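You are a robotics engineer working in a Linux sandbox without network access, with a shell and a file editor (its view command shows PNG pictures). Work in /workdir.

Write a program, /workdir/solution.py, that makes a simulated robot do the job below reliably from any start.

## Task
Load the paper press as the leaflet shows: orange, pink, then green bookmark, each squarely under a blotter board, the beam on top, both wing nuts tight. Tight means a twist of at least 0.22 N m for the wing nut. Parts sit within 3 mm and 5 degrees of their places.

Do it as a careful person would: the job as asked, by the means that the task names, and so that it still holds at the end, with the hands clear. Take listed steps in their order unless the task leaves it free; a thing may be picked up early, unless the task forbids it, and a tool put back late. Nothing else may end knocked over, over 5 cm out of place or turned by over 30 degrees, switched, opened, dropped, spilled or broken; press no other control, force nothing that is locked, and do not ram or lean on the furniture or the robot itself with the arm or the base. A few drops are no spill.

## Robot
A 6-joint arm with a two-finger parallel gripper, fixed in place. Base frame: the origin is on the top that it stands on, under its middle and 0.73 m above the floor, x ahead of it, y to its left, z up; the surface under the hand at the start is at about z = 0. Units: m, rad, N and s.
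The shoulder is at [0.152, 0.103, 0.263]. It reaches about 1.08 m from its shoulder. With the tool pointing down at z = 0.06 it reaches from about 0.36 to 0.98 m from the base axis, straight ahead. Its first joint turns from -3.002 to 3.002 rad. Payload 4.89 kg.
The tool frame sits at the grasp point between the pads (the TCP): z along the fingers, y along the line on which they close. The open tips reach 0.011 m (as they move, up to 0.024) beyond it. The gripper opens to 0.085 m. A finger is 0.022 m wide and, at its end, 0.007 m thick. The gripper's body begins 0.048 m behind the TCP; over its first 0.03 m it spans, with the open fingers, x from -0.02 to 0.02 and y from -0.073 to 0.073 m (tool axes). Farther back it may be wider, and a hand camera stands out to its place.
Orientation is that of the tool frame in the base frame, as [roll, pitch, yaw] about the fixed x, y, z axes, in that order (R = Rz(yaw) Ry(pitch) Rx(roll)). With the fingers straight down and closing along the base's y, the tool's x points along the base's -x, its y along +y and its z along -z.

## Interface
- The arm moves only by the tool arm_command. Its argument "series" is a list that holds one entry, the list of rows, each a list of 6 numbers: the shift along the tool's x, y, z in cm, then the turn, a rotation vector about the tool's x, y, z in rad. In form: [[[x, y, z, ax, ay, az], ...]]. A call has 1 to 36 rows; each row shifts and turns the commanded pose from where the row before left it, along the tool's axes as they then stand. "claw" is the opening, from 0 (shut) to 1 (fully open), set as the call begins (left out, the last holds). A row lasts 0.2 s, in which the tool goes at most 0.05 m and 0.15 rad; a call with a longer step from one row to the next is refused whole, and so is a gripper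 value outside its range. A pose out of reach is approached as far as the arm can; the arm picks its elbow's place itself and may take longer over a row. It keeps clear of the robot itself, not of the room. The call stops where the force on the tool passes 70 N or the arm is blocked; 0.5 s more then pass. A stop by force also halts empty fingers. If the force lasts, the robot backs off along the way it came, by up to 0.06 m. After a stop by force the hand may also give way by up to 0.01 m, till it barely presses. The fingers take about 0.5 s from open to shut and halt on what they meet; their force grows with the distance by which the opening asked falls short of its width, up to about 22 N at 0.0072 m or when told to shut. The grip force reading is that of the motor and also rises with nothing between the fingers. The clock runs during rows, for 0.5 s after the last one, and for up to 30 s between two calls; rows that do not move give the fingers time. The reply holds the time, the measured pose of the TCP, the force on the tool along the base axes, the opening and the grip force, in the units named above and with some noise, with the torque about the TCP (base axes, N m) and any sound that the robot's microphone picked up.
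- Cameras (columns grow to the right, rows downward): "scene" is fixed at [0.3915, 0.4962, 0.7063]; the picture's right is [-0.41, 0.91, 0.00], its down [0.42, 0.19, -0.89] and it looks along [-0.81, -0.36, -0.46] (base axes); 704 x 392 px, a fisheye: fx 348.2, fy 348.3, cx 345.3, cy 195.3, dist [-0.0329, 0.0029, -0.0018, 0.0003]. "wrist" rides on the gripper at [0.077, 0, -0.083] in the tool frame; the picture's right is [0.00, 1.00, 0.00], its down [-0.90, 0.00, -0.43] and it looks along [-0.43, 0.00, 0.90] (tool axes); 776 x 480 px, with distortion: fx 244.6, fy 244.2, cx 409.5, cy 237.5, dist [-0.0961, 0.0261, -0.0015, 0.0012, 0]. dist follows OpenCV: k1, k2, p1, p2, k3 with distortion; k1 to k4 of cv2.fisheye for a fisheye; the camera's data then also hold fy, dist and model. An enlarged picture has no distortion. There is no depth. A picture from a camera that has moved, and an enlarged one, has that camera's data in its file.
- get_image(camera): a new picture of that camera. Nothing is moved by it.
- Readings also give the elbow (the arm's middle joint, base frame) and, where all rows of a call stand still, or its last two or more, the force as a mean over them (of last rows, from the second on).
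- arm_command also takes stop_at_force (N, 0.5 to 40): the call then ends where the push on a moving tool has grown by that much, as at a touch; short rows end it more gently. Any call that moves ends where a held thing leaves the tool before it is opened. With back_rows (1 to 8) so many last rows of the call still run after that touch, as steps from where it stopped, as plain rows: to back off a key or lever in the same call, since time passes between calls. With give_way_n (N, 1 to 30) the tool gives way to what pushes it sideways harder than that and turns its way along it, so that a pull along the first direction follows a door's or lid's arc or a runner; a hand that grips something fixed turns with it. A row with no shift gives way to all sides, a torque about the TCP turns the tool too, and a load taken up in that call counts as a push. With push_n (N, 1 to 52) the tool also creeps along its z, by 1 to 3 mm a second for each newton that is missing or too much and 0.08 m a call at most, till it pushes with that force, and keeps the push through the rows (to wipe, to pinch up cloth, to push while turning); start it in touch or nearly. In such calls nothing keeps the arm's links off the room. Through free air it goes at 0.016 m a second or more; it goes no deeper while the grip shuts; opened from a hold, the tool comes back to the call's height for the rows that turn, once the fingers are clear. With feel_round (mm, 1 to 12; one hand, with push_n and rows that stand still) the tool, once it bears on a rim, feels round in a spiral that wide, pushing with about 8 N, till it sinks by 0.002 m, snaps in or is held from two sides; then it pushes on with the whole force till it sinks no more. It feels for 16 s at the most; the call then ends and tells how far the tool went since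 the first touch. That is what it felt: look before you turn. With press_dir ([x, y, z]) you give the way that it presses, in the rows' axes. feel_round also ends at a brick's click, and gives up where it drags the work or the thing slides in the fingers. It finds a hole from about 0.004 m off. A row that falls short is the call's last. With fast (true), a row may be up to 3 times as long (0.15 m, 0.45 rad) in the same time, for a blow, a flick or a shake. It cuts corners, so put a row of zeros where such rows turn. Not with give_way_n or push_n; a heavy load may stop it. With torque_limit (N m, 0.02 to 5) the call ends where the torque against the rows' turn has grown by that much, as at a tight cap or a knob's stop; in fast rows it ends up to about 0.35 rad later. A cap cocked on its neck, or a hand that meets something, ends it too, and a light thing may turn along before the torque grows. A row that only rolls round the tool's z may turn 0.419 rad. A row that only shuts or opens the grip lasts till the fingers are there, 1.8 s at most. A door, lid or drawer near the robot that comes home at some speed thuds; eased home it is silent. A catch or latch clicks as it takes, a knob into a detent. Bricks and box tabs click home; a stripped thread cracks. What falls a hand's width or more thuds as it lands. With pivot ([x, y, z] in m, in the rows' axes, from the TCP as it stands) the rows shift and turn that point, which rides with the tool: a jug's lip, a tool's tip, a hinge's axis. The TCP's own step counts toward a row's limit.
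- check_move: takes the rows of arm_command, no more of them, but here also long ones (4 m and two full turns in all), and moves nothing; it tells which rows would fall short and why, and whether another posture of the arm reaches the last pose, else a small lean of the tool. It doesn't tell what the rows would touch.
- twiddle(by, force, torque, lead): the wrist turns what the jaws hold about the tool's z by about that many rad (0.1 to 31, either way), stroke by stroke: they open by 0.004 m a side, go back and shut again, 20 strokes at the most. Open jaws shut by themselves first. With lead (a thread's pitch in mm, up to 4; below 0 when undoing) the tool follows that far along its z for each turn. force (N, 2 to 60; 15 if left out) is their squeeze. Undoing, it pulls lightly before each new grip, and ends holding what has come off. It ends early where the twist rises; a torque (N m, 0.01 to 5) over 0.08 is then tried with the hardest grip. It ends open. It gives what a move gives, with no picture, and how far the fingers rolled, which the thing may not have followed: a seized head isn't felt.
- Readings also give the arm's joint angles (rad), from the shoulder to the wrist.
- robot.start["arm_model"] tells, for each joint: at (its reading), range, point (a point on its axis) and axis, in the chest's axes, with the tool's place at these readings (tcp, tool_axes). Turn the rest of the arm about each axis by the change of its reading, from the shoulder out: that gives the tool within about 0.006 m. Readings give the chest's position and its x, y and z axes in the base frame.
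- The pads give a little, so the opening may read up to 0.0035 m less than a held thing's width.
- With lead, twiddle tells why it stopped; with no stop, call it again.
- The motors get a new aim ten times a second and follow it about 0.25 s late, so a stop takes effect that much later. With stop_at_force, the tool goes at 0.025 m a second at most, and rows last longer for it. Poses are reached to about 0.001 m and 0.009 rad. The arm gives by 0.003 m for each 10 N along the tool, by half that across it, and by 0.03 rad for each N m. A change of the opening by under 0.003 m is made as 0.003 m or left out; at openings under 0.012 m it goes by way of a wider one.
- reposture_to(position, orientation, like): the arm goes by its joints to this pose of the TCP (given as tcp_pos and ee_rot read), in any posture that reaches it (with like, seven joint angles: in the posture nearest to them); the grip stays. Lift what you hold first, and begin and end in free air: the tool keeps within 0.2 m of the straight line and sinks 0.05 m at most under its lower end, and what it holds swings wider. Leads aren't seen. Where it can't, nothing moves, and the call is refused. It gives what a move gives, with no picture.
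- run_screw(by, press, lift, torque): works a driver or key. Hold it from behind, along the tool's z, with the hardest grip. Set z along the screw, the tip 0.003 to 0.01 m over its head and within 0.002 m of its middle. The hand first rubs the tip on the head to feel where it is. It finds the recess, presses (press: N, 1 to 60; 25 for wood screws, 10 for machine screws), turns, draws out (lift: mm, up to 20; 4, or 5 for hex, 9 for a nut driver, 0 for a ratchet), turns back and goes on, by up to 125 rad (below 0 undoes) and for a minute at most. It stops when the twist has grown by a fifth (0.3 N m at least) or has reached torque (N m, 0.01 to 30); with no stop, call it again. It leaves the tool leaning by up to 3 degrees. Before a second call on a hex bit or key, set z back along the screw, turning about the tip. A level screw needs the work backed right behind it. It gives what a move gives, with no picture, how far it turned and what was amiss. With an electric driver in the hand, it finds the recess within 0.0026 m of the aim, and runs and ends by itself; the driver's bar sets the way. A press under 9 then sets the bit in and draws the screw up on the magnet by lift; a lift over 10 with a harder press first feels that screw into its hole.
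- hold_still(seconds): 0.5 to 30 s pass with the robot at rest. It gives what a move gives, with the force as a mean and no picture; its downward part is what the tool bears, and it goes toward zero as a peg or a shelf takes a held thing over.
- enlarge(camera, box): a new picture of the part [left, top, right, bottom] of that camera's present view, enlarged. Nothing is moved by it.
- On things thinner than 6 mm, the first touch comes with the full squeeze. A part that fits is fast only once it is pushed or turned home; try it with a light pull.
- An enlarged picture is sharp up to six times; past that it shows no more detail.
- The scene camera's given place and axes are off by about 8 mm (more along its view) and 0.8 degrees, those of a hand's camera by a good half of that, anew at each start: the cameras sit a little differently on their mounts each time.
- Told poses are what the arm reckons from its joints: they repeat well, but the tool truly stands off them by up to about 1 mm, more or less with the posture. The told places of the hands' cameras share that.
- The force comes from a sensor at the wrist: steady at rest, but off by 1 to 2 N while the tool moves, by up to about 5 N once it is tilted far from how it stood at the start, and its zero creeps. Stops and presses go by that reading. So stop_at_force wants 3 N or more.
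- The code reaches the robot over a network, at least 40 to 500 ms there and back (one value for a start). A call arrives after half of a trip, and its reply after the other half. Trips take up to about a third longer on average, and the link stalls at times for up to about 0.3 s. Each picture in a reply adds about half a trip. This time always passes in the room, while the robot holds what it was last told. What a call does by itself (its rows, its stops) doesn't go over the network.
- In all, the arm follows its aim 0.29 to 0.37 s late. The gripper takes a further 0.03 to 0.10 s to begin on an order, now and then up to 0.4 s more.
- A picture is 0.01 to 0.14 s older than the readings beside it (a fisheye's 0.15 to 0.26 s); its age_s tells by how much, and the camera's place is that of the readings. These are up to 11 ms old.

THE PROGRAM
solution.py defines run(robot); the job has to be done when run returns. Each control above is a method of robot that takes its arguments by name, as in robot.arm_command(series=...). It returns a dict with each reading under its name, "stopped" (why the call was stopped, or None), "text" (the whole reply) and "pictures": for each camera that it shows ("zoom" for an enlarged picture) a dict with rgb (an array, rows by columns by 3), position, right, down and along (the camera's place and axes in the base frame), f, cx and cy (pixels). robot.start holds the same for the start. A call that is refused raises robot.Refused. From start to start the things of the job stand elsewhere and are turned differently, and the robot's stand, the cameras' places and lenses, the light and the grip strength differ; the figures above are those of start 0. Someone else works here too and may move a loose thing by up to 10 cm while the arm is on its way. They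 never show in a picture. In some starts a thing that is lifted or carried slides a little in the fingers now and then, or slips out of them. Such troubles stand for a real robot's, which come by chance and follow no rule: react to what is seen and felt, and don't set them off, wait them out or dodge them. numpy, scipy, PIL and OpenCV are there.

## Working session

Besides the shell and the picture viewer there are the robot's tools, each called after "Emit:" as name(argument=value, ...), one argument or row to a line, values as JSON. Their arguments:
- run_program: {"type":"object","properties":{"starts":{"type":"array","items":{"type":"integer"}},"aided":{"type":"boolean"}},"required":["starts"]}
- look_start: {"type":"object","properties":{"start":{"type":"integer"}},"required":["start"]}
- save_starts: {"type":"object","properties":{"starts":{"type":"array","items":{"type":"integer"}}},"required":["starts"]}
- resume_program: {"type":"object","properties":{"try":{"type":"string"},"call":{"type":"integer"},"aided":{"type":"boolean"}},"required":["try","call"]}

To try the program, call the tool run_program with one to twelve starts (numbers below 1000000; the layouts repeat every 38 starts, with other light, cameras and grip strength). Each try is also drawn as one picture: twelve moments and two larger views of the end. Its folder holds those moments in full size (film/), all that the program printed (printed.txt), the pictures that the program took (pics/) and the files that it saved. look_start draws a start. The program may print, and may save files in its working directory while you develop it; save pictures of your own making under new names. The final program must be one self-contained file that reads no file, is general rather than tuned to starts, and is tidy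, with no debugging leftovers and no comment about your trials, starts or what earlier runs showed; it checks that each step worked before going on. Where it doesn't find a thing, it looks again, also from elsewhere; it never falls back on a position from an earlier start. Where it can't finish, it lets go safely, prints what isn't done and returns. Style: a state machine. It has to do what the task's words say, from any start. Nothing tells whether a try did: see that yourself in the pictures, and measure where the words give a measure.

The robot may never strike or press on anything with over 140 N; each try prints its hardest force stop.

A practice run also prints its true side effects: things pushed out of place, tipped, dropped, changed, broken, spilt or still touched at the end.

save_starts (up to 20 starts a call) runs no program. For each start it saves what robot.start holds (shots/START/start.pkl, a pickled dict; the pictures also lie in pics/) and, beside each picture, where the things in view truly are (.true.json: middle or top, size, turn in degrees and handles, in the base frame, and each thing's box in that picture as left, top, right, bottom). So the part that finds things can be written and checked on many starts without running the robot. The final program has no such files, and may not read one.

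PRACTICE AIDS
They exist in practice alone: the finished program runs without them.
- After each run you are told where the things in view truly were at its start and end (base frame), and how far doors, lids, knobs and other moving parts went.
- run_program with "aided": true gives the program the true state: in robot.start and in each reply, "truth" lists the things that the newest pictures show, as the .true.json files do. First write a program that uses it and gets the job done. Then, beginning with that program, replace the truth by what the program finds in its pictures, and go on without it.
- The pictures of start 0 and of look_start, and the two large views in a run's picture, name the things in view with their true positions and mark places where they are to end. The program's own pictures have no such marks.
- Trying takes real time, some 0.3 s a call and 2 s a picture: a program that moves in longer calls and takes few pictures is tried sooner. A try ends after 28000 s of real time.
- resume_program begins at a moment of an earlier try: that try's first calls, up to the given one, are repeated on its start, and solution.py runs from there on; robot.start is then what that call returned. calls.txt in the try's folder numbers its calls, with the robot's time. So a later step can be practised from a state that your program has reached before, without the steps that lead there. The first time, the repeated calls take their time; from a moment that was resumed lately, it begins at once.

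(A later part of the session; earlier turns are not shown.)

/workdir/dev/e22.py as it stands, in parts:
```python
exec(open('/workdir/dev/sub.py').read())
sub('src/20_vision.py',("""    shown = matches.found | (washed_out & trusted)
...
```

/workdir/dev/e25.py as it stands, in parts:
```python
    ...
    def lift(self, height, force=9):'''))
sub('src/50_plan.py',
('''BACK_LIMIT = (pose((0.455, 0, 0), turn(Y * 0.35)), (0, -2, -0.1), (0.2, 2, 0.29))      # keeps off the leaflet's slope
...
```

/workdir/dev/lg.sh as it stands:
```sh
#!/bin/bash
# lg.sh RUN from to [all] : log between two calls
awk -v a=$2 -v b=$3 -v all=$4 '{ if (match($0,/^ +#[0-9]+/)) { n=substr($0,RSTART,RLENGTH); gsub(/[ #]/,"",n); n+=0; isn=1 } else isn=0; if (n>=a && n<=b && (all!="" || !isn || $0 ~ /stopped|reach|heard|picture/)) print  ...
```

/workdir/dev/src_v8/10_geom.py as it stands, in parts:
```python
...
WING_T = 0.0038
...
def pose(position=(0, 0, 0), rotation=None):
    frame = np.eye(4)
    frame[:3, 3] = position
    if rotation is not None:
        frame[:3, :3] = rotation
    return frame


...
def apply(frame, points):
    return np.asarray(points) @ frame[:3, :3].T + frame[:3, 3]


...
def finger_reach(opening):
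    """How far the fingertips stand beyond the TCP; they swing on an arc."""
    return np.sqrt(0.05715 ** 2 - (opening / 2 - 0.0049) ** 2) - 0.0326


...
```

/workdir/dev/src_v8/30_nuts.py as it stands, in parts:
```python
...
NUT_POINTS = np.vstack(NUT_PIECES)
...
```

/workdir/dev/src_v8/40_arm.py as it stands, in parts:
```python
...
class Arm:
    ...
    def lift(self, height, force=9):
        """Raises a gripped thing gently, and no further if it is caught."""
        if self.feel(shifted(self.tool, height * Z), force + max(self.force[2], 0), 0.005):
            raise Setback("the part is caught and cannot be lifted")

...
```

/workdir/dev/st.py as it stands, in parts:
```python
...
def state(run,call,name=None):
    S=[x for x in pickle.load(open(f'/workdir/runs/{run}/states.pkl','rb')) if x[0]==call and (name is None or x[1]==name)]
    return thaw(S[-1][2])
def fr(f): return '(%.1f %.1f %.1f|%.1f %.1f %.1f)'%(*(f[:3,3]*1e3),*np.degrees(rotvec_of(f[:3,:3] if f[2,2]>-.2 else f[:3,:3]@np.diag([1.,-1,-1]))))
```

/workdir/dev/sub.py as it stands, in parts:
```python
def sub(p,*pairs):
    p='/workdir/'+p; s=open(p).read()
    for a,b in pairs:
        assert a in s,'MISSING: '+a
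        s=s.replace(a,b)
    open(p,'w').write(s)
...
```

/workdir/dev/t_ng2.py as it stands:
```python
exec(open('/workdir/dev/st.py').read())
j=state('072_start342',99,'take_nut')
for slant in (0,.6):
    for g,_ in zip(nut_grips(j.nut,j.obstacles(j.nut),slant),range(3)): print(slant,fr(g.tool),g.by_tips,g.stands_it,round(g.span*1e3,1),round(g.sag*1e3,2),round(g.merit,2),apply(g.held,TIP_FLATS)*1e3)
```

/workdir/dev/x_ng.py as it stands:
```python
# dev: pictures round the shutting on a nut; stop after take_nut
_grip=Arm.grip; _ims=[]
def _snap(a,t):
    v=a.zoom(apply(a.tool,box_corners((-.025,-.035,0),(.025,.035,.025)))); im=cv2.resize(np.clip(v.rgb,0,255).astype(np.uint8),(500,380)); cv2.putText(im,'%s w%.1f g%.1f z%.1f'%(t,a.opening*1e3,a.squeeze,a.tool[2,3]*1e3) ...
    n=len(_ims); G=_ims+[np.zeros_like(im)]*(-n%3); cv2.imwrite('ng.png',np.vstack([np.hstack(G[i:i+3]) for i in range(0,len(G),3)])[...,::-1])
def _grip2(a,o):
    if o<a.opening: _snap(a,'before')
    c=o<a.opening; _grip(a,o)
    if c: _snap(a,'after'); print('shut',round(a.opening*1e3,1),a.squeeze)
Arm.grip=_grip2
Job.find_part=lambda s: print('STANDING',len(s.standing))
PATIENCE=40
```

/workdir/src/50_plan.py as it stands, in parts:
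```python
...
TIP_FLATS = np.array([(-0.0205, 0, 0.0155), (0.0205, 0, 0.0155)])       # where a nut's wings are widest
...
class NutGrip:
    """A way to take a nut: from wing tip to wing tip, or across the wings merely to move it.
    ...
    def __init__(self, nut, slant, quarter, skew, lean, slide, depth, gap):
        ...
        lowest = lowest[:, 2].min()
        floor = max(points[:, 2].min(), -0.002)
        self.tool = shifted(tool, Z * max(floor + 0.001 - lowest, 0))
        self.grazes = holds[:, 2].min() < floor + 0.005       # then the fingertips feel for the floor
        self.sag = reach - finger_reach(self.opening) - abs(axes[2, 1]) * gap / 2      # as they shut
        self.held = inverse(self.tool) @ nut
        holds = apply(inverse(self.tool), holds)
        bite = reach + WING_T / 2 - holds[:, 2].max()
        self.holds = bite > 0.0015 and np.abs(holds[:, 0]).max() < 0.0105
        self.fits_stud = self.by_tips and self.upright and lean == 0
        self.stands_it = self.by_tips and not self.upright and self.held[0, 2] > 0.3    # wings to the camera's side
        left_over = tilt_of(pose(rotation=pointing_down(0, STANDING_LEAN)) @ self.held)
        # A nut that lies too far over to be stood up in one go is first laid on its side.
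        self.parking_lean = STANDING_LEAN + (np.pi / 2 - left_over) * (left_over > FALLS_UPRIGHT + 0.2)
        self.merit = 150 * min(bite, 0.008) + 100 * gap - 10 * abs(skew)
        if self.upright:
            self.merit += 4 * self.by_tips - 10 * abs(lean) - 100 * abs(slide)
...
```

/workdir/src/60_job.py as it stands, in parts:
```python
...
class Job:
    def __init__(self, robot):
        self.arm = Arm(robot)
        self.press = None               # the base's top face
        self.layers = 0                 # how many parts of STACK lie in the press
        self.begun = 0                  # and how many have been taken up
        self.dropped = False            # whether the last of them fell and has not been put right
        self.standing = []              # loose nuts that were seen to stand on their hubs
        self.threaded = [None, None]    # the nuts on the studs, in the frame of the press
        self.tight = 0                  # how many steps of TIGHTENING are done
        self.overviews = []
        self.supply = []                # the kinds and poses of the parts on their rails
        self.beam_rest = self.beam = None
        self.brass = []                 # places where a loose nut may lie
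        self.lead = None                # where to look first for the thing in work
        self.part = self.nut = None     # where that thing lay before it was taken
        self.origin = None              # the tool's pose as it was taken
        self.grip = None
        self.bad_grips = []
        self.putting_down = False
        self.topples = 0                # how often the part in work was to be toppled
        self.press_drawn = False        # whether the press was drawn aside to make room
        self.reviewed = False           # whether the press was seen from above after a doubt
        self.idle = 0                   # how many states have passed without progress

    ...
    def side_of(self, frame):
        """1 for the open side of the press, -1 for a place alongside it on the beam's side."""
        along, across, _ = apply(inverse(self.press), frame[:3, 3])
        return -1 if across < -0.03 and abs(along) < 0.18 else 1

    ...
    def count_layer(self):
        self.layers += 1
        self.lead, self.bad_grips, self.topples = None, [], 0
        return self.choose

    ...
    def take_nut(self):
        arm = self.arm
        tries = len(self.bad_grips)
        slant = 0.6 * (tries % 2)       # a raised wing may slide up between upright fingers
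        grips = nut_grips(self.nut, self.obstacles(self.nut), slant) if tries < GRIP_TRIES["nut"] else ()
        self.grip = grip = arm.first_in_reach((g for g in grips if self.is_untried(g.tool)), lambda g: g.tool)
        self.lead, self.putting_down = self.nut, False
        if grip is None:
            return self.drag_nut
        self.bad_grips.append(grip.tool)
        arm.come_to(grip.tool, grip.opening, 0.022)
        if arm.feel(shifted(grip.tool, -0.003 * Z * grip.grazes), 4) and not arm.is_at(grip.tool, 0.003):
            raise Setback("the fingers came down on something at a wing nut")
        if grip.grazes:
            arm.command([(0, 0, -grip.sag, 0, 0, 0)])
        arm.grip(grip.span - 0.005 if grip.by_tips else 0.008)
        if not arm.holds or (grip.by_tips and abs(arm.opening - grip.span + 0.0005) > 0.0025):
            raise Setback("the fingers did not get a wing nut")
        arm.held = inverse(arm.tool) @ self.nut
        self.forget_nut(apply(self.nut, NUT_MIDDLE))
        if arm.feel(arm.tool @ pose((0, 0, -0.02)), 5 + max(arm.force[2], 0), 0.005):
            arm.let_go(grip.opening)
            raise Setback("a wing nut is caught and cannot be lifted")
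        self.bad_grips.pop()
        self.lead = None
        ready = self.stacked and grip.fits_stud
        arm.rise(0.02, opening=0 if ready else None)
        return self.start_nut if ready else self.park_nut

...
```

```bash
cd /workdir && sed -n 272,575p src/60_job.py
```

```text
        view = self.arm.zoom(around(guess, self.kind, 0.008))
        best = fit_held(view, self.kind, guess)
        if best.score < 0.55:
            raise Setback(f"the {NAMES[self.kind]} is not seen in the fingers")
        before, self.arm.held = self.arm.held, inverse(self.arm.tool) @ best.frame
        return np.abs(apply(before, HOLES) - apply(self.arm.held, HOLES)).max()

    # ---- states: each does a step, checks it and names the next state

    def choose(self):
        if self.press is None:
            return self.find_press
        if self.layers == 0 and len(self.standing) < 2 and self.idle < NUT_PATIENCE:
            return self.find_nut
        if not self.stacked:
            return self.find_part
        if self.stud is not None:
            return self.find_nut if self.threaded[self.stud] is None else self.screw_down
        return self.tighten if self.tight < len(TIGHTENING) else self.finish

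    def find_press(self):
        arm = self.arm
        arm.go(shifted(arm.tool, Z * max(0.35 - arm.tool[2, 3], 0)))
        arm.swing_toward(WORK_MIDDLE)
        arm.visit(pose(WORK_MIDDLE + (0.1, 0, 0.38), pointing_down(np.pi, -0.4)), FULL_OPENING)
        arm.camera.cast = colour_cast(arm.look(), WORK_MIDDLE)
        for self.press in self.sightings("base", [SIZE["base"][2]]):
            self.press[2, 3] = SIZE["base"][2]
            views = []
            for *place, heading, lean in ((0, -0.08, 0.14, 0, 0), (0, 0.1, 0.14, 0, 0), (-0.03, 0, 0.14, np.pi / 2, 0),
                                          (0.02, 0, 0.2, 0, -0.4), (0, 0, 0.14, -np.pi / 2, 0), (-0.01, 0, 0.12, 0, 0)):
                arm.visit(self.press @ pose(place, pointing_down(heading, lean)))
                views.append(arm.zoom(around_press(self.press)))
            self.press = calibrate(arm.camera, views, self.press)
            if self.press is not None:
                self.press = self.fit_press(views[-1], self.press).frame
                return self.survey
        self.press = None
        raise Setback("the press was not found")

    def survey(self):
        """Notes what stands round the nuts."""
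        self.supply = [(kind, frame) for kind in ("board", *BOOKMARKS)
                       for frame in self.sightings(kind, [SIZE[kind][2] + RAIL_TOP], [1 + (kind == "board")])
                       if self.is_loose(kind, frame)]
        self.brass = self.brass_seen(0)
        guess = next(self.sightings("beam", [0.026]), None)
        self.beam = None if guess is None else self.inspect("beam", guess)
        if self.beam is not None:
            self.beam_rest = self.beam @ pose((0, 0.03, -SIZE["beam"][2]))
        return self.choose

    # ---- states for the flat parts

    def find_part(self):
        kind = self.kind
        leads = [] if self.lead is None else [self.lead]
        self.lead = self.nut = None
        heights = [SIZE[kind][2] + 0.012, self.seat(self.layers + 1)[2, 3]]
        for guess in itertools.chain(leads, self.sightings(kind, heights)):
            if self.is_loose(kind, guess):
                self.part = self.inspect(kind, guess)
                if self.part is not None:
                    return self.take_part
        return self.recount

    def recount(self):
        """The part is nowhere else, so looks whether it lies in the press after all."""
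        view = self.check_press()
        for layers in range(self.begun, self.layers, -1):
            if self.is_seated(view, layers, 0.0025):
                self.layers = layers
                return self.choose
        if self.begun == len(STACK) and not self.press_drawn:
            return self.draw_press
        raise Setback(f"the {NAMES[self.kind]} was not found")

    def grips_for(self, kind):
        """Tool poses on the part that leave the hand room there and in the press, the best first."""
        _, width, thickness = SIZE[kind]
        leans, places = (0, 0.08, 0.16, -0.16, 0.3, -0.3), (0, 0.025, -0.025)
        if kind in BOOKMARKS:
            on_rails = abs(self.part[2, 3] - RAIL_TOP - thickness) < 0.003 and tilt_of(self.part) < 0.05
            leans = (0, -0.25, -0.35, PINCH_LEAN) if on_rails else (PINCH_LEAN, PINCH_LEAN - 0.2)
            places += (-0.066 if on_rails else -0.05,)
        choices = sorted(itertools.product(leans, places), key=lambda choice: abs(choice[0]) + 8 * abs(choice[1]))
        hand = hand_points(width + 0.010)
        hand = hand[hand[:, 2] < finger_reach(width) - 0.014]
        boxes = self.press_boxes() + (self.rests if self.on_table else [])
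        for heading, (lean, along) in itertools.product((0, np.pi), choices):
            tips = pose((along, 0, 0.007 * abs(np.sin(lean)) - TIP_DEPTH[kind]), pointing_down(0, lean))
            grip = tips @ pose((0, 0, -finger_reach(width)))
            here = self.part @ flat_pose((0, 0, 0), heading) @ grip
            if all(clearance(apply(tool, hand), boxes) > 0.0005 for tool in (here, self.seat(self.layers + 1) @ grip)):
                yield here

    def meets_two(self, grip):
        """Whether a grip would also meet a bookmark that waits under or beside the wanted one."""
        waiting = [box_under(frame, kind) for kind, frame in self.supply
                   if kind in BOOKMARKS and kind in STACK[self.layers + 1:]]
        return clearance(apply(grip, box_surface((-0.014, -0.04, 0.02), (0.014, 0.04, 0.03), 0.007)), waiting) < 0

    def take_part(self):
        arm, kind = self.arm, self.kind
        _, width, thickness = SIZE[kind]
        self.lead, self.putting_down = self.part, False
        off_seat, roll = change_between(self.seat(self.layers + 1), self.part), abs(self.part[2, 1])
        if (kind in BOOKMARKS and abs(off_seat[2]) < 0.004 and tilt_of(self.part) < 0.06
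                and np.linalg.norm(off_seat[:2]) < 0.045 and len(self.bad_grips) < 4):
            confirmed = len(self.bad_grips) > 1 and np.linalg.norm(off_seat[:2]) < 0.0015 and abs(off_seat[5]) < 0.03
            return self.count_layer if confirmed else self.slide_part
        grips = self.grips_for(kind) if roll < 0.1 + 30 * thickness and len(self.bad_grips) < GRIP_TRIES[kind] else ()
        grips = sorted(grips, key=self.meets_two)
        grip = arm.first_in_reach(filter(self.is_untried, grips))
        if grip is None:
            self.bad_grips, self.overviews = [], []
            if self.side_of(self.part) < 0 and apart(self.part, self.press) < 0.12 and not self.press_drawn:
                return self.draw_press
            return self.topple_part if roll > 0.1 else self.drag_part
        self.bad_grips.append(grip)
        arm.come_to(grip, width + 0.010, TIP_DEPTH[kind] + 0.012)
        if arm.feel(grip, 4) and not arm.is_at(grip, 0.005):
            raise Setback(f"the fingers came down on something at the {NAMES[kind]}")
        arm.grip(width - 0.004 if kind in BOOKMARKS else 0)
        if abs(arm.opening - width + 0.0015) > 0.003 or not arm.holds:
            raise Setback(f"the fingers did not get the {NAMES[kind]}")
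        self.origin, self.begun, self.dropped = arm.tool, max(self.begun, self.layers + 1), False
        arm.held = inverse(arm.tool) @ same_way_round(self.part, arm.tool[:3, 0])
        arm.lift(0.02)
        self.bad_grips = []
        self.measure_held()
        return self.carry_part

    def put_fingertips(self, place, heading, opening):
        """Comes down toward a place, leaning only as reach requires; tells whether the fingertips met something."""
        tools = [pose(place, turn(X * lean) @ pointing_down(heading + half)) @ pose((0, 0, -finger_reach(opening)))
                 for lean in (0, 0.35, 0.55, -0.3) for half in (0, np.pi)]
        tool = self.arm.first_in_reach(tools)
        if tool is None:
            raise Setback(f"the {NAMES[self.kind]} is out of reach")
        self.bad_grips.append(tool)
        self.arm.come_to(tool, opening, max(self.part[2, 3] - place[2], 0) + 0.014)
        return self.arm.feel(tool, 3.5)

    def shove(self, goal, place, opening):
        """Presses the fingertips on a place of the part and slides it to a pose."""
        arm = self.arm
        if not self.put_fingertips(place - 0.008 * Z, yaw_of(self.part) + np.pi / 2, opening):
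            raise Setback(f"the fingertips did not meet the {NAMES[self.kind]}")
        arm.draw(goal @ inverse(flat_pose(self.part[:3, 3], yaw_of(self.part))) @ arm.tool)
        self.lead = goal

    def slide_part(self):
        """Slides a bookmark that lies askew on the stack into its place."""
        seat = same_way_round(self.seat(self.layers + 1), self.part[:3, 0])
        seat[2, 3] = self.part[2, 3]
        self.shove(seat, (seat[:3, 3] + self.part[:3, 3]) / 2, FULL_OPENING)
        self.dropped = apart(seat, self.part) > 0.008
        return self.check_layer

    def leading_spot(self, way):
        """Where the fingertips press on the part to draw it that way."""
        return apply(self.part, (1.5 * way @ self.part[:3, 0], 0, 0))

    def drag_merit(self, way):
        """The worth of drawing the part that way over the table: into room, of which the knuckles
        need more at the press, away from the robot's body, and toward the lane."""
        moved = shifted(self.part, way)
        points = apply(moved, box_surface(*part_box(self.kind), 0.01))
        others = self.rests + [nut_box(place) for place in self.brass]
        return (min(clearance(points, self.press_boxes()) - 0.025, clearance(points, others), 0.018)
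                + min(clearance([self.leading_spot(way)], [BODY_BOX]), 0.05)
                - 0.1 * apart(moved, self.in_lane(self.side_of(self.part), 0)))

    def drag_part(self):
        """Draws a part that cannot be gripped where it lies out from the press, or into more room on the table."""
        way = 0.035 * self.side_of(self.part) * self.press[:3, 1]
        if self.on_table:
            way = max(0.035 * rays_at(np.arange(16) * np.pi / 8), key=self.drag_merit)
        self.shove(flat_pose(self.part[:3, 3] + way, yaw_of(self.part)), self.leading_spot(way), 0)
        self.bad_grips = []
        return self.find_part

    def topple_part(self):
        """Pushes aslant at one end of a leaning part, so that it slides down and lies flat.  The ends take turns."""
        arm, part = self.arm, same_way_round(self.part, (self.press - self.part)[:3, 3] * (-1) ** self.topples)
        self.topples += 1
        along, downhill = unit(part[:3, 0] * (1, 1, 0)), unit(part[:3, 2] * (1, 1, 0))
        place = apply(part, (-SIZE[self.kind][0] / 2, 0, 0)) - 0.02 * along + 0.006 * downhill
        place[2] = max(place[2] - 0.03, 0.001)
        if self.put_fingertips(place, yaw_of(part) + np.pi / 2, 0):
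            arm.move(shifted(arm.tool, 0.002 * Z))
        arm.feel(shifted(arm.tool, 0.012 * along), 6)
        arm.feel(shifted(arm.tool, 0.04 * along + 0.03 * downhill), 6)
        arm.move(shifted(arm.tool, 0.002 * Z - 0.012 * along), shifted(arm.tool, 0.04 * Z - 0.012 * along))
        middle = part[:3, 3] + 0.04 * along + 0.02 * downhill
        self.lead = flat_pose((*middle[:2], SIZE[self.kind][2]), yaw_of(self.part))
        self.bad_grips = []
        return self.find_part

    def draw_press(self):
        """Frees a part that has fallen between the press and the beam rest: draws the press aside
        by its studs, then sweeps over the gap to lay down what stands on edge there."""
        arm, aside = self.arm, 0.028 * self.press[:3, 1]
        self.press_drawn, self.overviews = True, []
        for stud in STUDS:
            grip = self.press @ pose(stud + (finger_reach(0) - 0.018) * Z, pointing_down(0))
            arm.come_to(grip, 0.05, 0.024)
            if not arm.feel(grip, 4):
                arm.grip(0)
                arm.feel(shifted(grip, aside), 15)
                arm.grip(0.05)
            arm.rise(0.03)
        self.press = shifted(self.press, 0.85 * aside)
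        self.check_press()
        sweep = self.press @ pose((0, -0.05, finger_reach(0) + 0.004), pointing_down(0))
        arm.come_to(sweep, 0, 0.035)
        if not arm.feel(sweep, 3.5):
            arm.feel(shifted(sweep, -2 * aside), 6)
        arm.rise(0.04)
        self.lead = self.in_lane(-1, SIZE[self.kind][2])
        return self.find_part

    def side_of(self, frame):
        """1 for the open side of the press, -1 for a place alongside it on the beam's side."""
        along, across, _ = apply(inverse(self.press), frame[:3, 3])
        return -1 if across < -0.03 and abs(along) < 0.18 else 1

    def way_clear(self, frames):
        """Whether the held part and the hand miss the press on a way through these poses of the part."""
        points = np.vstack([box_surface(*part_box(self.kind), 0.006),
                            apply(inverse(self.arm.held), hand_points(round(self.arm.opening, 3)))])
        return all(clearance(apply(nudged(a, t * change_between(a, b)), points), self.press_boxes()) > 0.005
                   for a, b in zip(frames, frames[1:]) for t in np.linspace(0, 1, 15))

    def carry(self, goal):
        """Takes the held part to a pose: round the press and low, so that a slip does no harm; else over it."""
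        arm, start = self.arm, self.arm.load
        ends = [apply(inverse(self.press), frame[:3, 3]) for frame in (start, goal)]
        past_stud = STUD_X + 0.012 + SIZE[self.kind][0] / 2
        corner = (np.clip(max(ends[0][0], ends[1][0], key=abs), -past_stud, past_stud),
                  max(ends[0][1], ends[1][1], key=lambda across: across * self.side_of(start)))
        low = max(self.seat(self.layers + 1, CARRY_LIFT)[2, 3], start[2, 3])
        high = self.press[2, 3] + STUD_TOP + 0.012 + SIZE[self.kind][2] + 0.12 * np.sin(tilt_of(start))
        for height, corners in ((low, [self.press @ pose((*corner, 0))]), (max(high, low), [])):
            frames = [shifted(frame, Z * (height - frame[2, 3])) for frame in (start, *corners, goal)]
            way = [arm.within_reach(frame @ inverse(arm.held)) for frame in frames]
            if self.way_clear([tool @ arm.held for tool in way]) and arm.reaches(*way):
                break
        if not corners:
            arm.lift(height - start[2, 3])
        arm.move(*way, goal @ inverse(arm.held))

    def in_lane(self, side, height):
        """The place on that side of the press for a part whose top is that high."""
        place = self.press @ pose((0, LANE[side], 0))
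        return shifted(place, Z * (height - place[2, 3]))

    def carry_part(self):
        self.carry(self.in_lane(self.side_of(self.part), self.seat(self.layers + 1, CARRY_LIFT)[2, 3]))
        if not self.reviewed and not self.press_is_unchanged():
            self.reviewed = True
            raise Setback("the press is not as it was left")
        self.measure_held()
        return self.lay_part

    def seated_tool(self, lift=0.0, offset=(0, 0, 0)):
        """The tool's pose with the held part that far over its seat."""
        return shifted(self.seat(self.layers + 1, lift), offset) @ inverse(self.arm.held)

    def align(self, lift, offset=(0, 0, 0), *by_way_of):
        """Brings the held part that far over its seat, and again if it sits otherwise in the fingers."""
        for _ in range(3):
            self.arm.move(*by_way_of, self.seated_tool(lift, offset), tolerance=0.0006)
            by_way_of = ()
            if self.measure_held() < 0.0007:
                return

    def thread_part(self):
        """Gets the holes of the held part over the studs."""
        arm, over_studs = self.arm, STUD_TOP - stack_height(self.layers)
        for offset in PROBES:
            above = self.seated_tool(over_studs + 0.012)
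            self.align(over_studs + 0.004, offset, shifted(arm.tool, Z * max(above[2, 3] - arm.tool[2, 3], 0)), above)
            entered = self.seated_tool(over_studs - 0.006, offset)
            if any(not arm.feel(entered, force, 0.002) for force in (3.5, 4.5)) and self.measure_held() < 0.002:
                return
        raise Setback(f"the {NAMES[self.kind]} caught on a stud")

    def lay_part(self):
        arm, kind = self.arm, self.kind
        if kind in BOOKMARKS:
            self.align(0.008, (0, 0, 0), self.seated_tool(CARRY_LIFT))
        else:
            self.thread_part()
        seated = self.seated_tool()
        for force in (4, 5, 6, 8):
            arm.feel(shifted(seated, -0.002 * Z), force)
            if arm.tool[2, 3] - seated[2, 3] < (0.006 if kind in BOOKMARKS else 0.002):
                break
            if kind not in BOOKMARKS:
                arm.wiggle()
        arm.let_go(SIZE[kind][1] + 0.014)
        return self.check_layer
```

```bash
cd /workdir && cat dev/st.py dev/lq.sh && bash dev/lq.sh 072_start342 415 600 | cut -c1-170 | head -190
```

```text
exec(open('/workdir/dev/lib.py').read())
def thaw(o):
    if isinstance(o,tuple) and len(o)==3 and isinstance(o[0],str) and o[0]=='OBJ':
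        x=object.__new__(globals()[o[1]]); x.__dict__.update({k:thaw(v) for k,v in o[2].items()}); return x
    return o
def state(run,call,name=None):
    S=[x for x in pickle.load(open(f'/workdir/runs/{run}/states.pkl','rb')) if x[0]==call and (name is None or x[1]==name)]
    return thaw(S[-1][2])
def fr(f): return '(%.1f %.1f %.1f|%.1f %.1f %.1f)'%(*(f[:3,3]*1e3),*np.degrees(rotvec_of(f[:3,:3] if f[2,2]>-.2 else f[:3,:3]@np.diag([1.,-1,-1]))))
#!/bin/bash
bash /workdir/dev/lg.sh $1 $2 $3 $4 | grep -v -E "^> (recover|release|take_|find_|drag_|topple_|check_|lay_|carry_part|park_|put_fing)|< (release|recover|shove|take_part|find_part|drag_part|way_clear|put_fing|topple)|! (take_part|carry|shove|drag_part|topple_part)|picture|== STATE recover" | sed 's/stops so far.*70 N//' | cut -c1-${W:-150}
 < measure_held 0.0008 (0.3 -0.4 16.3|0.1 -0.3 0.1) (0.0s)
== STATE carry_part at call 419
> carry (140.4 -551.0 67.5|0.0 0.0 92.6)
DROP 4 green row 4/11 (132.3 -370.7 67.6|-0.1 0.3 92.9)
== STATE find_part at call 424
> inspect green (133.1 -381.3 12.0|0.0 0.0 92.9)
 < inspect (132.6 -372.2 0.8|-0.9 -0.6 92.8)  (0.4s)
== STATE take_part at call 428
 #432 t653.9 (132.6 -383.8 22.2|22.3 -22.7 90.7) w59.8 g0.1 F[1.6 1.1 1.3] Tz0.130 q6 -0.15 stopped in row 6: FORCE
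 < measure_held 0.0022 (0.6 -0.2 25.5|-0.2 -27.9 0.4) (0.1s)
== STATE carry_part at call 435
> carry (140.4 -551.0 67.5|0.0 0.0 92.6)
 #437 t660.7 (140.6 -564.1 89.4|22.4 -21.5 91.0) w44.8 g0.0 F[ 2.1  0.2 -0.2] Tz0.170 q6 -0.11
== STATE find_part at call 439
> inspect green (139.8 -551.7 12.0|0.0 0.0 92.6)
 < inspect (148.3 -550.2 1.7|0.0 0.0 96.8)  (0.1s)
== STATE take_part at call 443
 #450 t681.4 (140.8 -489.9 21.8|-20.8 -23.5 -81.4) w59.5 g0.0 F[1.3 0.2 1.5] Tz-0.090 q6 2.88 stopped in row 6: FORCE
 < measure_held 0.0018 (44.4 0.6 49.3|-0.1 -29.4 0.7) (0.1s)
== STATE carry_part at call 453
> carry (140.4 -551.0 67.5|0.0 0.0 92.6)
 unreachable (143.4 -613.8 88.8|23.8 -22.6 91.1) would fall short: row 4, 5, 6, 7, 8, 9, 10 (row 4: the arm would meet the robot's body; short by 0.01
 unreachable (143.4 -613.8 128.4|23.8 -22.6 91.1) would fall short: row 5, 6, 7, 8, 9 (row 5: the arm would meet the robot's body; short by 0.016 m an
 #457 t693.1 (141.7 -533.9 129.1|-4.7 -28.5 -19.0) w50.0 g12.1 F[-0.1  1.1 -0.1] Tz-0.060 q6 1.58 out of reach, approached as far as the arm can: row 
== STATE put_back at call 457
> put_back
> carry (148.1 -551.8 21.8|0.4 0.4 -83.9)
 < carry None  (0.0s)
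 #461 t705.4 (141.5 -490.1 24.0|-21.2 -23.5 -81.3) w50.0 g12.3 F[1.4 0.  1.2] Tz-0.110 q6 2.88 stopped in row 7: FORCE
 < put_back review_stack  (0.0s)
== STATE review_stack at call 463
> review_stack
 < check_press View (251.4 -546.2 29.5|0.0 0.0 92.6) (0.0s)
 < is_outlined True  (0.0s)
 < is_seated True  (0.0s)
 < review_stack choose  (0.1s)
== STATE find_part at call 465
> inspect green (148.1 -551.8 1.8|0.4 0.4 -83.9)
 < inspect (147.6 -551.4 2.0|0.0 0.0 -83.9)  (0.1s)
== STATE take_part at call 469
 #473 t728.6 (140.8 -491.6 21.7|-20.9 -23.3 -82.1) w59.5 g0.1 F[1.2 0.2 0.9] Tz-0.080 q6 2.89 stopped in row 6: FORCE
 < measure_held 0.0014 (43.2 -0.2 48.6|0.2 -29.1 -0.2) (0.0s)
== STATE carry_part at call 476
> carry (140.5 -551.1 67.5|0.0 0.0 92.6)
 unreachable (143.1 -612.5 89.0|23.3 -22.6 90.2) would fall short: row 4, 5, 6, 7, 8, 9, 10 (row 4: the arm would meet the robot's body; short by 0.01
 unreachable (143.1 -612.5 128.2|23.3 -22.6 90.2) would fall short: row 5, 6, 7, 8, 9 (row 5: the arm would meet the robot's body; short by 0.017 m an
 #480 t740.0 (140.6 -534.2 129.0|-5.4 -28.7 -21.0) w49.7 g13.6 F[ 0.5  1.  -0.9] Tz-0.050 q6 1.62 out of reach, approached as far as the arm can: row 
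== STATE put_back at call 480
> put_back
> carry (147.5 -552.1 21.5|0.5 0.2 -83.7)
 #482 t742.9 (155.8 -585.8 129.0|12.1 -27.3 46.3) w46.5 g0.0 F[ 0.   0.8 -0.6] Tz0.030 q6 0.51 stopped in row 11: the held thing left the tool
 ! put_back SETBACK the held part slipped out of the fingers
== STATE find_part at call 484
> inspect green (197.2 -540.5 12.0|0.0 0.0 47.6)
 < inspect (181.7 -545.2 31.9|-8.0 -23.6 44.5)  (2.7s)
== STATE take_part at call 493
== STATE topple_part at call 493
== STATE find_part at call 500
> inspect green (188.6 -516.8 2.0|0.0 0.0 47.9)
 < inspect (185.1 -533.9 32.5|-7.9 -24.1 44.2)  (2.4s)
== STATE take_part at call 509
== STATE topple_part at call 509
 ! put_fingertips SETBACK the hand met something on its way
== STATE find_part at call 514
> inspect green (185.1 -533.9 32.5|-7.9 -24.1 44.2)
 < inspect (160.4 -540.4 18.1|-7.3 -13.5 54.7)  (2.6s)
== STATE take_part at call 523
== STATE topple_part at call 523
== STATE find_part at call 530
> inspect green (162.9 -507.0 2.0|0.0 0.0 55.9)
 < inspect (165.0 -521.3 17.8|-7.0 -13.3 53.3)  (2.7s)
== STATE take_part at call 539
== STATE topple_part at call 539
 #543 t834.2 (213.7 -444.6 53.7|0.3 0.1 -35.3) w0.0 g21.9 F[ 1.  -0.2  0.7] Tz0.010 q6 2.23 stopped in row 3: FORCE
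== STATE find_part at call 547
> inspect green (121.8 -553.5 2.0|0.0 0.0 54.5)
 < inspect (165.0 -521.4 18.1|-6.9 -13.2 53.3)  (4.6s)
== STATE take_part at call 556
== STATE topple_part at call 556
== STATE find_part at call 563
> inspect green (168.2 -488.6 2.0|0.0 0.0 54.5)
 < inspect (169.6 -505.3 18.3|-7.0 -13.5 52.0)  (4.5s)
== STATE take_part at call 572
== STATE topple_part at call 572
 #576 t890.0 (219.8 -430.2 53.8|-0.1 0.1 -36.9) w0.0 g24.2 F[1.1 0.1 0.7] Tz0.010 q6 2.28 stopped in row 3: FORCE
== STATE find_part at call 580
> inspect green (125.6 -536.9 2.0|0.0 0.0 53.2)
 < inspect (169.5 -505.1 18.9|-7.4 -14.1 51.9)  (4.8s)
== STATE take_part at call 589
== STATE topple_part at call 589
== STATE find_part at call 596
> inspect green (173.4 -472.6 2.0|0.0 0.0 53.2)
```

```bash
cd /workdir && bash dev/lq.sh 072_start342 596 900 | cut -c1-150 | grep -v "^> inspect" | head -60; ls runs/072_start342/film | head -20; cat dev/t_view.py
```

```text
== STATE find_part at call 596
 < inspect (172.5 -487.1 19.3|-7.4 -14.2 52.0)  (4.5s)
== STATE take_part at call 605
== STATE topple_part at call 605
 #609 t946.1 (223.0 -412.1 53.6|-0.0 0.3 -36.6) w0.0 g22.3 F[0.9 0.4 1.1] Tz-0.010 q6 2.28 stopped in row 4: FORCE
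== STATE find_part at call 613
 < inspect (170.5 -489.0 19.0|-7.3 -14.1 52.0)  (5.2s)
== STATE take_part at call 622
== STATE topple_part at call 622
== STATE find_part at call 629
 < inspect (173.6 -470.9 18.7|-7.3 -13.9 52.5)  (3.6s)
== STATE take_part at call 638
== STATE topple_part at call 638
== STATE find_part at call 646
 < inspect (176.6 -452.8 18.5|-7.0 -13.7 52.5)  (3.5s)
== STATE take_part at call 655
== STATE topple_part at call 655
 #662 t1037.3 (179.4 -411.6 25.6|-0.0 0.3 -36.1) w0.0 g24.5 F[0.8 0.2 0.6] Tz-0.010 q6 2.17 stopped in row 14: FORCE
== STATE find_part at call 663
 < inspect (144.8 -481.5 1.3|0.0 0.0 58.4)  (3.5s)
> give_up
 < give_up None  (0.0s)
00_0s.png
01_54s.png
02_89s.png
03_127s.png
04_183s.png
05_258s.png
06_323s.png
07_459s.png
08_628s.png
09_779s.png
10_912s.png
11_1054s.png
exec(open('/workdir/dev/lib.py').read())
run=sys.argv[1]; idx=[int(a) for a in sys.argv[2:]]
S=pickle.load(open(glob.glob(f'/workdir/runs/{run}')[0]+'/shots.pkl','rb'))
ims=[]
for i in idx:
    v=view_from(S[i]); im=np.clip(v.rgb,0,255).astype(np.uint8).copy()
    im=cv2.resize(im,(int(im.shape[1]*400/im.shape[0]),400)); cv2.putText(im,'%d %s'%(i,np.round(v.tool[:3,3]*1e3)),(5,20),0,.6,(255,0,0),2); ims.append(im)
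W=1500; rows=[[]]
for im in ims:
    if sum(x.shape[1] for x in rows[-1])+im.shape[1]>W: rows.append([])
    rows[-1].append(im)
out=np.vstack([np.hstack(r+[np.zeros((400,W-sum(x.shape[1] for x in r),3),np.uint8)]) for r in rows])
cv2.imwrite('/workdir/dev/view.png',out[...,::-1])
```

```bash
cd /workdir && cat > dev/t_ng3.py <<'E'
exec(open('/workdir/dev/st.py').read())
j=state('072_start342',99,'take_nut')
print(fr(j.nut), j.nut[:3,:3].round(2))
print('tips',apply(j.nut,TIP_FLATS)*1e3, 'lowest',apply(j.nut,NUT_POINTS)[:,2].min()*1e3)
for slant in (0,.3,.45,.6,1):
  for q in (1,3):
    g=NutGrip(j.nut,slant,q,0,0,0.003,0.008,0.008)
    h=apply(g.held,TIP_FLATS); 
    print(slant,q,g.holds,g.stands_it,'span',round(g.span*1e3,1),'bite',((finger_reach(g.span)+WING_T/2-h[:,2])*1e3).round(1),'sag',round(g.sag*1e3,2),round(g.merit,2))
for c in (493,509,523,539,556):
    j=state('072_start342',c,'take_part'); print(c,j.part[2,:3].round(2),j.on_table,j.side_of(j.part))
E
python dev/t_ng3.py; sed -n 1,60p src/30_nuts.py
```

```text
(62.6 -529.7 7.1|-23.1 -116.6 -115.0) [[-0.93  0.37  0.01]
 [ 0.02  0.01  1.  ]
 [ 0.37  0.93 -0.02]]
tips [[  81.91 -514.56   -0.75]
 [  43.81 -513.8    14.38]] lowest -2.5434756272496757
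0 1 True False span 39.5 bite [ 2.2 17.3] sag 1.32 0.94
0 3 True True span 39.5 bite [ 2.2 17.3] sag 1.32 3.62
0.3 1 False False span 40.5 bite [ 1.4 12.5] sag 0.95 0.83
0.3 3 False True span 40.5 bite [ 1.4 12.5] sag 0.95 3.51
0.45 1 False False span 40.8 bite [ 1.1 10.2] sag 0.7 0.79
0.45 3 False True span 40.8 bite [ 1.1 10.2] sag 0.7 3.47
0.6 1 False False span 41.1 bite [0.9 7.9] sag 0.47 0.75
0.6 3 False True span 41.1 bite [0.9 7.9] sag 0.47 3.43
1 1 False False span 41.1 bite [0.7 2.2] sag -0.07 0.73
1 3 False True span 41.1 bite [0.7 2.2] sag -0.07 3.41
493 [ 0.31 -0.27  0.91] False 1
509 [ 0.32 -0.27  0.91] False 1
523 [ 0.14 -0.21  0.97] False 1
539 [ 0.14 -0.2   0.97] False 1
556 [ 0.14 -0.2   0.97] False 1


# ---------------------------------------------------------------- finding wing nuts

def nut_pieces():
    """The corners of the nut's three convex pieces: the hub and the two wings."""
    angles = np.arange(28) * np.pi / 14
    hub = [(r * np.cos(a), r * np.sin(a), z) for a in angles for r, z in ((HUB_R, 0), (HUB_R - 0.0003, HUB_H))]
    wings = [[(side * x, y, z) for x, z in WING for y in (-WING_T / 2, WING_T / 2)] for side in (-1, 1)]
    return [np.array(piece) for piece in (hub, *wings)]


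NUT_PIECES = nut_pieces()
NUT_POINTS = np.vstack(NUT_PIECES)


class NutOutline:
    """The edge model of a nut: its silhouette, which depends on the view."""

    @staticmethod
    def seen_in(view, frame):
        scale = view.focal[0] * MM / apply(inverse(view.frame), frame[:3, 3])[2]
        corners = [view.project(apply(frame, piece)).astype(np.float32) for piece in NUT_PIECES]
        orders = [cv2.convexHull(c, returnPoints=False).ravel() for c in corners]
        points, normals, groups = [], [], []
        for k, (piece, flat, order) in enumerate(zip(NUT_PIECES, corners, orders)):
            ring = np.append(order, order[0])
            runs = np.diff(flat[ring], axis=0)
            ends = np.append(0, np.cumsum(np.linalg.norm(runs, axis=1)))
            for at in np.arange(0.3 * scale, ends[-1], 1.2 * scale):
                i = np.searchsorted(ends, at) - 1
                share = (at - ends[i]) / (ends[i + 1] - ends[i])
                pixel = flat[ring[i]] + share * runs[i]
                if all(cv2.pointPolygonTest(corners[j][orders[j]], tuple(map(float, pixel)), True) < -0.7 * scale
                       for j in range(3) if j != k):
                    normal = unit(runs[i][::-1] * (1, -1))
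                    points.append(piece[ring[i]] * (1 - share) + piece[ring[i + 1]] * share)
                    normals.append(normal * np.sign(normal @ (pixel - flat.mean(0))))
                    groups.append(k)
        points, normals = np.array(points), np.array(normals)
        return (points, view.project(apply(frame, points)), normals, np.full(len(points), scale),
                0.3 * scale * normals[:, ::-1] * (1, -1), np.full(len(points), STEP), np.array(groups))


def nut_top():
    """The edges of an upright nut that show from above: the hub's rim, the hole, the wings' ridges."""
    model = Edges()
    for start in (35, 215):
        rays = rays_at(np.radians(start + np.linspace(0, 110, 8)))
        model.add(0.0089 * rays + HUB_H * Z, rays, STEP, 0.4)
    rays = rays_at(np.arange(14) * np.pi / 7)
    model.add(0.0042 * rays + HUB_H * Z, -rays, STEP, 0.3)
    ridge = MM * np.array([(12.5, 21.5), (14, 22), (15.5, 22), (17, 22), (18.5, 21.4)])
    for end, side in itertools.product((-1, 1), repeat=2):
        model.add([(end * x, side * 0.0017, z) for x, z in ridge], [side * Y] * len(ridge), STEP, 0.5)
    return model


NUT_TOP = nut_top()
```

```bash
cd /workdir && cat dev/sub.py && python - <<'E'
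exec(open('/workdir/dev/sub.py').read())
sub('src/50_plan.py',("self.holds = bite > 0.0015 and","self.holds = bite > 0.0015 * (1 - slant) and"))
sub('src/60_job.py',("slant = 0.6 * (tries % 2) ","slant = 0.5 * (tries % 2) "),
("""        for height, corners in ((low, [self.press @ pose((*corner, 0))]), (max(high, low), [])):
""","""        routes = ((low, [self.press @ pose((*corner, 0))]), (max(high, low), []),
                  (max(high, low), [pose(self.press[:3, 3], start[:3, :3]), self.press]))      # with room to turn
        for height, corners in routes:
"""),
("""        if not corners:
            arm.lift(height - start[2, 3])""","""        if height > low:
            arm.lift(height - start[2, 3])"""),
("""            return self.topple_part if roll > 0.1 else self.drag_part
""","""            self.shifts += 1
            slides = roll < 0.1 or (roll < 0.35 and abs(self.part[2, 0]) > 0.1 and self.shifts % 3)
            return self.drag_part if slides else self.topple_part
"""),
("""        self.topples = 0                # how often the part in work was to be toppled
""","""        self.shifts = 0                 # how often the part in work was to be dragged or toppled
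        self.topples = 0                # and how often toppled
"""),
("self.lead, self.bad_grips, self.topples = None, [], 0","self.lead, self.bad_grips, self.shifts, self.topples = None, [], 0, 0"),
)
E
python dev/t_ng2.py; cat build.py; python build.py 072_start342:99:take_nut dev/trace.py dev/x_ng.py
```

```text
def sub(p,*pairs):
    p='/workdir/'+p; s=open(p).read()
    for a,b in pairs:
        assert a in s,'MISSING: '+a
        s=s.replace(a,b)
    open(p,'w').write(s)
def between(p,a,b,new):
    """replace from marker a up to (not incl.) marker b"""
    p='/workdir/'+p; s=open(p).read(); i=s.index(a); j=s.index(b,i) if b else len(s)
    open(p,'w').write(s[:i]+new+s[j:])
0 (62.9 -511.2 21.6|0.0 0.0 88.9) True True 39.5 1.32 3.62 [[ -3.    19.05  22.33]
 [ -3.   -19.05   7.2 ]]
0 (63.0 -508.2 21.6|0.0 0.0 88.9) True True 39.5 1.32 3.44 [[ -6.    19.05  22.33]
 [ -6.   -19.05   7.2 ]]
0 (62.9 -514.2 21.6|0.0 0.0 88.9) True True 39.5 1.32 3.44 [[ -0.    19.05  22.33]
 [ -0.   -19.05   7.2 ]]
0.6 (65.9 -511.2 26.5|9.3 9.1 88.5) True True 41.1 0.47 3.43 [[ -3.    21.35  23.4 ]
 [ -3.   -19.05  16.38]]
0.6 (66.7 -511.3 26.5|9.3 9.1 88.5) True True 41.1 0.47 3.41 [[ -3.    20.55  23.57]
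 [ -3.   -19.85  16.54]]
0.6 (65.9 -508.2 26.5|9.3 9.1 88.5) True True 41.1 0.47 3.25 [[ -6.    21.35  23.4 ]
 [ -6.   -19.05  16.38]]
"""build.py [extra.py ...] [RUN:call[:state] ...] : solution.py = src/*.py (+ test drivers) (+ states to resume from)"""
import sys,glob,pickle,base64,zlib
s=''.join(open(f).read() for f in sorted(glob.glob('/workdir/src/*.py')))
R=[]
for a in sys.argv[1:]:
    if ':' in a:
        run,call,*name=a.split(':'); S=[x for x in pickle.load(open(f'/workdir/runs/{run}/states.pkl','rb')) if x[0]==int(call) and (not name or x[1]==name[0])][-1]
        print('resume',S[:2]); R.append(S)
if R: s+='\nimport pickle,base64,zlib\n_RESUMES=pickle.loads(zlib.decompress(base64.b64decode(%r)))\n'%base64.b64encode(zlib.compress(pickle.dumps(R)))
for f in sys.argv[1:]:
    if ':' not in f: s+='\n\n'+open(f).read()
open('/workdir/solution.py','w').write(s)
compile(s,'solution.py','exec')
print(len(s.splitlines()),'lines')
resume (99, 'take_nut')
2183 lines
```

Emit:
resume_program(
  try="072_start342",
  call=99,
  aided=true,
)

```text
start 342: the program ran to its end; ended at 247 s after 64 calls; force stops 0; side effects: none; picture: runs/074_start342/film.png
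truly, at the start (base frame, m): press base middle [0.252, -0.547, 0.046], turned -87.0 degrees; orange bookmark middle [0.302, -0.27, 0.017], turned -78.0 degrees; blotter board middle [0.208, -0.827, 0.02], turned -88.0 degrees; pink bookmark middle [0.383, -0.253, 0.017], turned -78.0 degrees; blotter board middle [0.29, -0.824, 0.02], turned -88.0 degrees; green bookmark middle [0.222, -0.288, 0.017], turned -78.0 degrees; blotter board middle [0.372, -0.821, 0.02], turned -88.0 degrees; press beam middle [0.416, -0.512, 0.017], turned -85.0 degrees; wing nut middle [0.352, -0.667, 0.009], turned -85.0 degrees; wing nut middle [0.09, -0.628, 0.009], turned -162.0 degrees; beam rest middle [0.387, -0.514, 0.008], turned -85.0 degrees; blotter rest middle [0.29, -0.824, 0.008], turned -88.0 degrees; press leaflet middle [0.57, -0.558, 0.133], turned -91.0 degrees; bookmark rest middle [0.302, -0.27, 0.008], turned -78.0 degrees
truly, at the end (base frame, m): press base middle [0.252, -0.547, 0.046], turned -87.0 degrees; orange bookmark middle [0.302, -0.27, 0.017], turned -78.0 degrees; blotter board middle [0.208, -0.827, 0.02], turned -88.0 degrees; pink bookmark middle [0.383, -0.253, 0.017], turned -78.0 degrees; blotter board middle [0.29, -0.824, 0.02], turned -88.0 degrees; green bookmark middle [0.222, -0.288, 0.017], turned -78.0 degrees; blotter board middle [0.372, -0.821, 0.02], turned -88.0 degrees; press beam middle [0.416, -0.512, 0.017], turned -85.0 degrees; wing nut middle [0.061, -0.531, 0.011], turned 168.0 degrees; wing nut middle [0.04, -0.681, 0.011], turned -92.0 degrees; bookmark rest middle [0.302, -0.27, 0.008], turned -78.0 degrees; beam rest middle [0.387, -0.514, 0.008], turned -85.0 degrees; blotter rest middle [0.29, -0.824, 0.008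], turned -88.0 degrees
shut 34.3 0.8
Setback: the fingers did not get a wing nut
shut 40.9 20.6
shut 41.3 21.1
STANDING 2
```

```bash
cd /workdir && cat dev/x_stop.py; python build.py 072_start342:453:carry_part 072_start342:493:take_part dev/trace.py dev/x_stop.py
```

```text
# dev: stop once one more layer than at the start lies in the press
_choose_=Job.choose; _L0=[]
def _choose3(s):
    if not _L0: _L0.append(_thaw(_RESUME[2]).layers)
    if s.layers>_L0[0]: return None
    return _choose_(s)
_choose3.__name__='choose'; Job.choose=_choose3
PATIENCE=60
resume (453, 'carry_part')
resume (493, 'take_part')
2179 lines
```

Emit:
resume_program(
  try="072_start342",
  call=453,
  aided=true,
)

```text
start 342: the program ran to its end; ended at 1008 s after 191 calls; force stops 0; side effects: none; picture: runs/075_start342/film.png
truly, at the start (base frame, m): press base middle [0.252, -0.547, 0.046], turned -87.0 degrees; orange bookmark middle [0.302, -0.27, 0.017], turned -78.0 degrees; blotter board middle [0.208, -0.827, 0.02], turned -88.0 degrees; pink bookmark middle [0.383, -0.253, 0.017], turned -78.0 degrees; blotter board middle [0.29, -0.824, 0.02], turned -88.0 degrees; green bookmark middle [0.222, -0.288, 0.017], turned -78.0 degrees; blotter board middle [0.372, -0.821, 0.02], turned -88.0 degrees; press beam middle [0.416, -0.512, 0.017], turned -85.0 degrees; wing nut middle [0.352, -0.667, 0.009], turned -85.0 degrees; wing nut middle [0.09, -0.628, 0.009], turned -162.0 degrees; beam rest middle [0.387, -0.514, 0.008], turned -85.0 degrees; blotter rest middle [0.29, -0.824, 0.008], turned -88.0 degrees; press leaflet middle [0.57, -0.558, 0.133], turned -91.0 degrees; bookmark rest middle [0.302, -0.27, 0.008], turned -78.0 degrees
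truly, at the end (base frame, m): press base middle [0.252, -0.547, 0.046], turned -87.0 degrees; orange bookmark middle [0.109, -0.559, 0.001], turned -76.0 degrees; blotter board middle [0.141, -0.552, 0.014], turned -87.0 degrees; pink bookmark middle [0.378, -0.255, 0.017], turned -78.0 degrees; blotter board middle [0.165, -0.545, 0.005], turned -85.0 degrees; green bookmark middle [0.217, -0.289, 0.017], turned -78.0 degrees; blotter board middle [0.372, -0.822, 0.02], turned -88.0 degrees; press beam middle [0.416, -0.512, 0.017], turned -85.0 degrees; wing nut middle [0.028, -0.528, 0.008], turned -148.0 degrees; wing nut middle [0.04, -0.681, 0.011], turned -92.0 degrees; beam rest middle [0.387, -0.514, 0.008], turned -85.0 degrees; press leaflet middle [0.57, -0.558, 0.133], turned -91.0 degrees; blotter rest middle [0.29, -0.825, 0.008], turned -88.0 degrees; bookmark rest middle [0.298, -0.271, 0.008], turned -78.0 degrees
Setback: the held part slipped out of the fingers
Setback: the press is not as it was left
Setback: the press is not as it was left
Setback: the press is not as it was left
Setback: the hand met something on its way
Setback: the orange bookmark was not found
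Setback: the orange bookmark was not found
Setback: the orange bookmark was not found
Setback: the orange bookmark was not found
Not done: lay the orange bookmark, lay the blotter board, lay the pink bookmark, lay the blotter board, lay the green bookmark, lay the blotter board, lay the beam, put a wing nut on its stud, put a wing nut on its stud, tighten the wing nuts
```

Emit:
resume_program(
  try="072_start342",
  call=493,
  aided=true,
)

```text
start 342: the program ran to its end; ended at 979 s after 123 calls; force stops 0; side effects: none; picture: runs/076_start342/film.png
truly, at the start (base frame, m): press base middle [0.252, -0.547, 0.046], turned -87.0 degrees; orange bookmark middle [0.302, -0.27, 0.017], turned -78.0 degrees; blotter board middle [0.208, -0.827, 0.02], turned -88.0 degrees; pink bookmark middle [0.383, -0.253, 0.017], turned -78.0 degrees; blotter board middle [0.29, -0.824, 0.02], turned -88.0 degrees; green bookmark middle [0.222, -0.288, 0.017], turned -78.0 degrees; blotter board middle [0.372, -0.821, 0.02], turned -88.0 degrees; press beam middle [0.416, -0.512, 0.017], turned -85.0 degrees; wing nut middle [0.352, -0.667, 0.009], turned -85.0 degrees; wing nut middle [0.09, -0.628, 0.009], turned -162.0 degrees; beam rest middle [0.387, -0.514, 0.008], turned -85.0 degrees; blotter rest middle [0.29, -0.824, 0.008], turned -88.0 degrees; press leaflet middle [0.57, -0.558, 0.133], turned -91.0 degrees; bookmark rest middle [0.302, -0.27, 0.008], turned -78.0 degrees
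truly, at the end (base frame, m): press base middle [0.253, -0.547, 0.046], turned -88.0 degrees; orange bookmark middle [0.111, -0.553, 0.001], turned -77.0 degrees; blotter board middle [0.122, -0.641, 0.009], turned -80.0 degrees; pink bookmark middle [0.378, -0.254, 0.017], turned -78.0 degrees; blotter board middle [0.317, -0.551, 0.025], turned -87.0 degrees; green bookmark middle [0.331, -0.546, 0.009], turned -89.0 degrees; blotter board middle [0.372, -0.822, 0.02], turned -88.0 degrees; press beam middle [0.416, -0.512, 0.017], turned -85.0 degrees; wing nut middle [0.028, -0.528, 0.008], turned -148.0 degrees; wing nut middle [0.04, -0.681, 0.011], turned -92.0 degrees; blotter rest middle [0.29, -0.825, 0.008], turned -88.0 degrees
Setback: the green bookmark is out of reach
Setback: the press is not as it was left
Setback: the held part slipped out of the fingers
Setback: the hand met something on its way
Setback: 46.0 is not a number from 0.5 to 40
Setback: the green bookmark does not lie in its place
Setback: the green bookmark was not found
Setback: the green bookmark was not found
Setback: the green bookmark was not found
Not done: lay the green bookmark, lay the blotter board, lay the beam, put a wing nut on its stud, put a wing nut on its stud, tighten the wing nuts
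```

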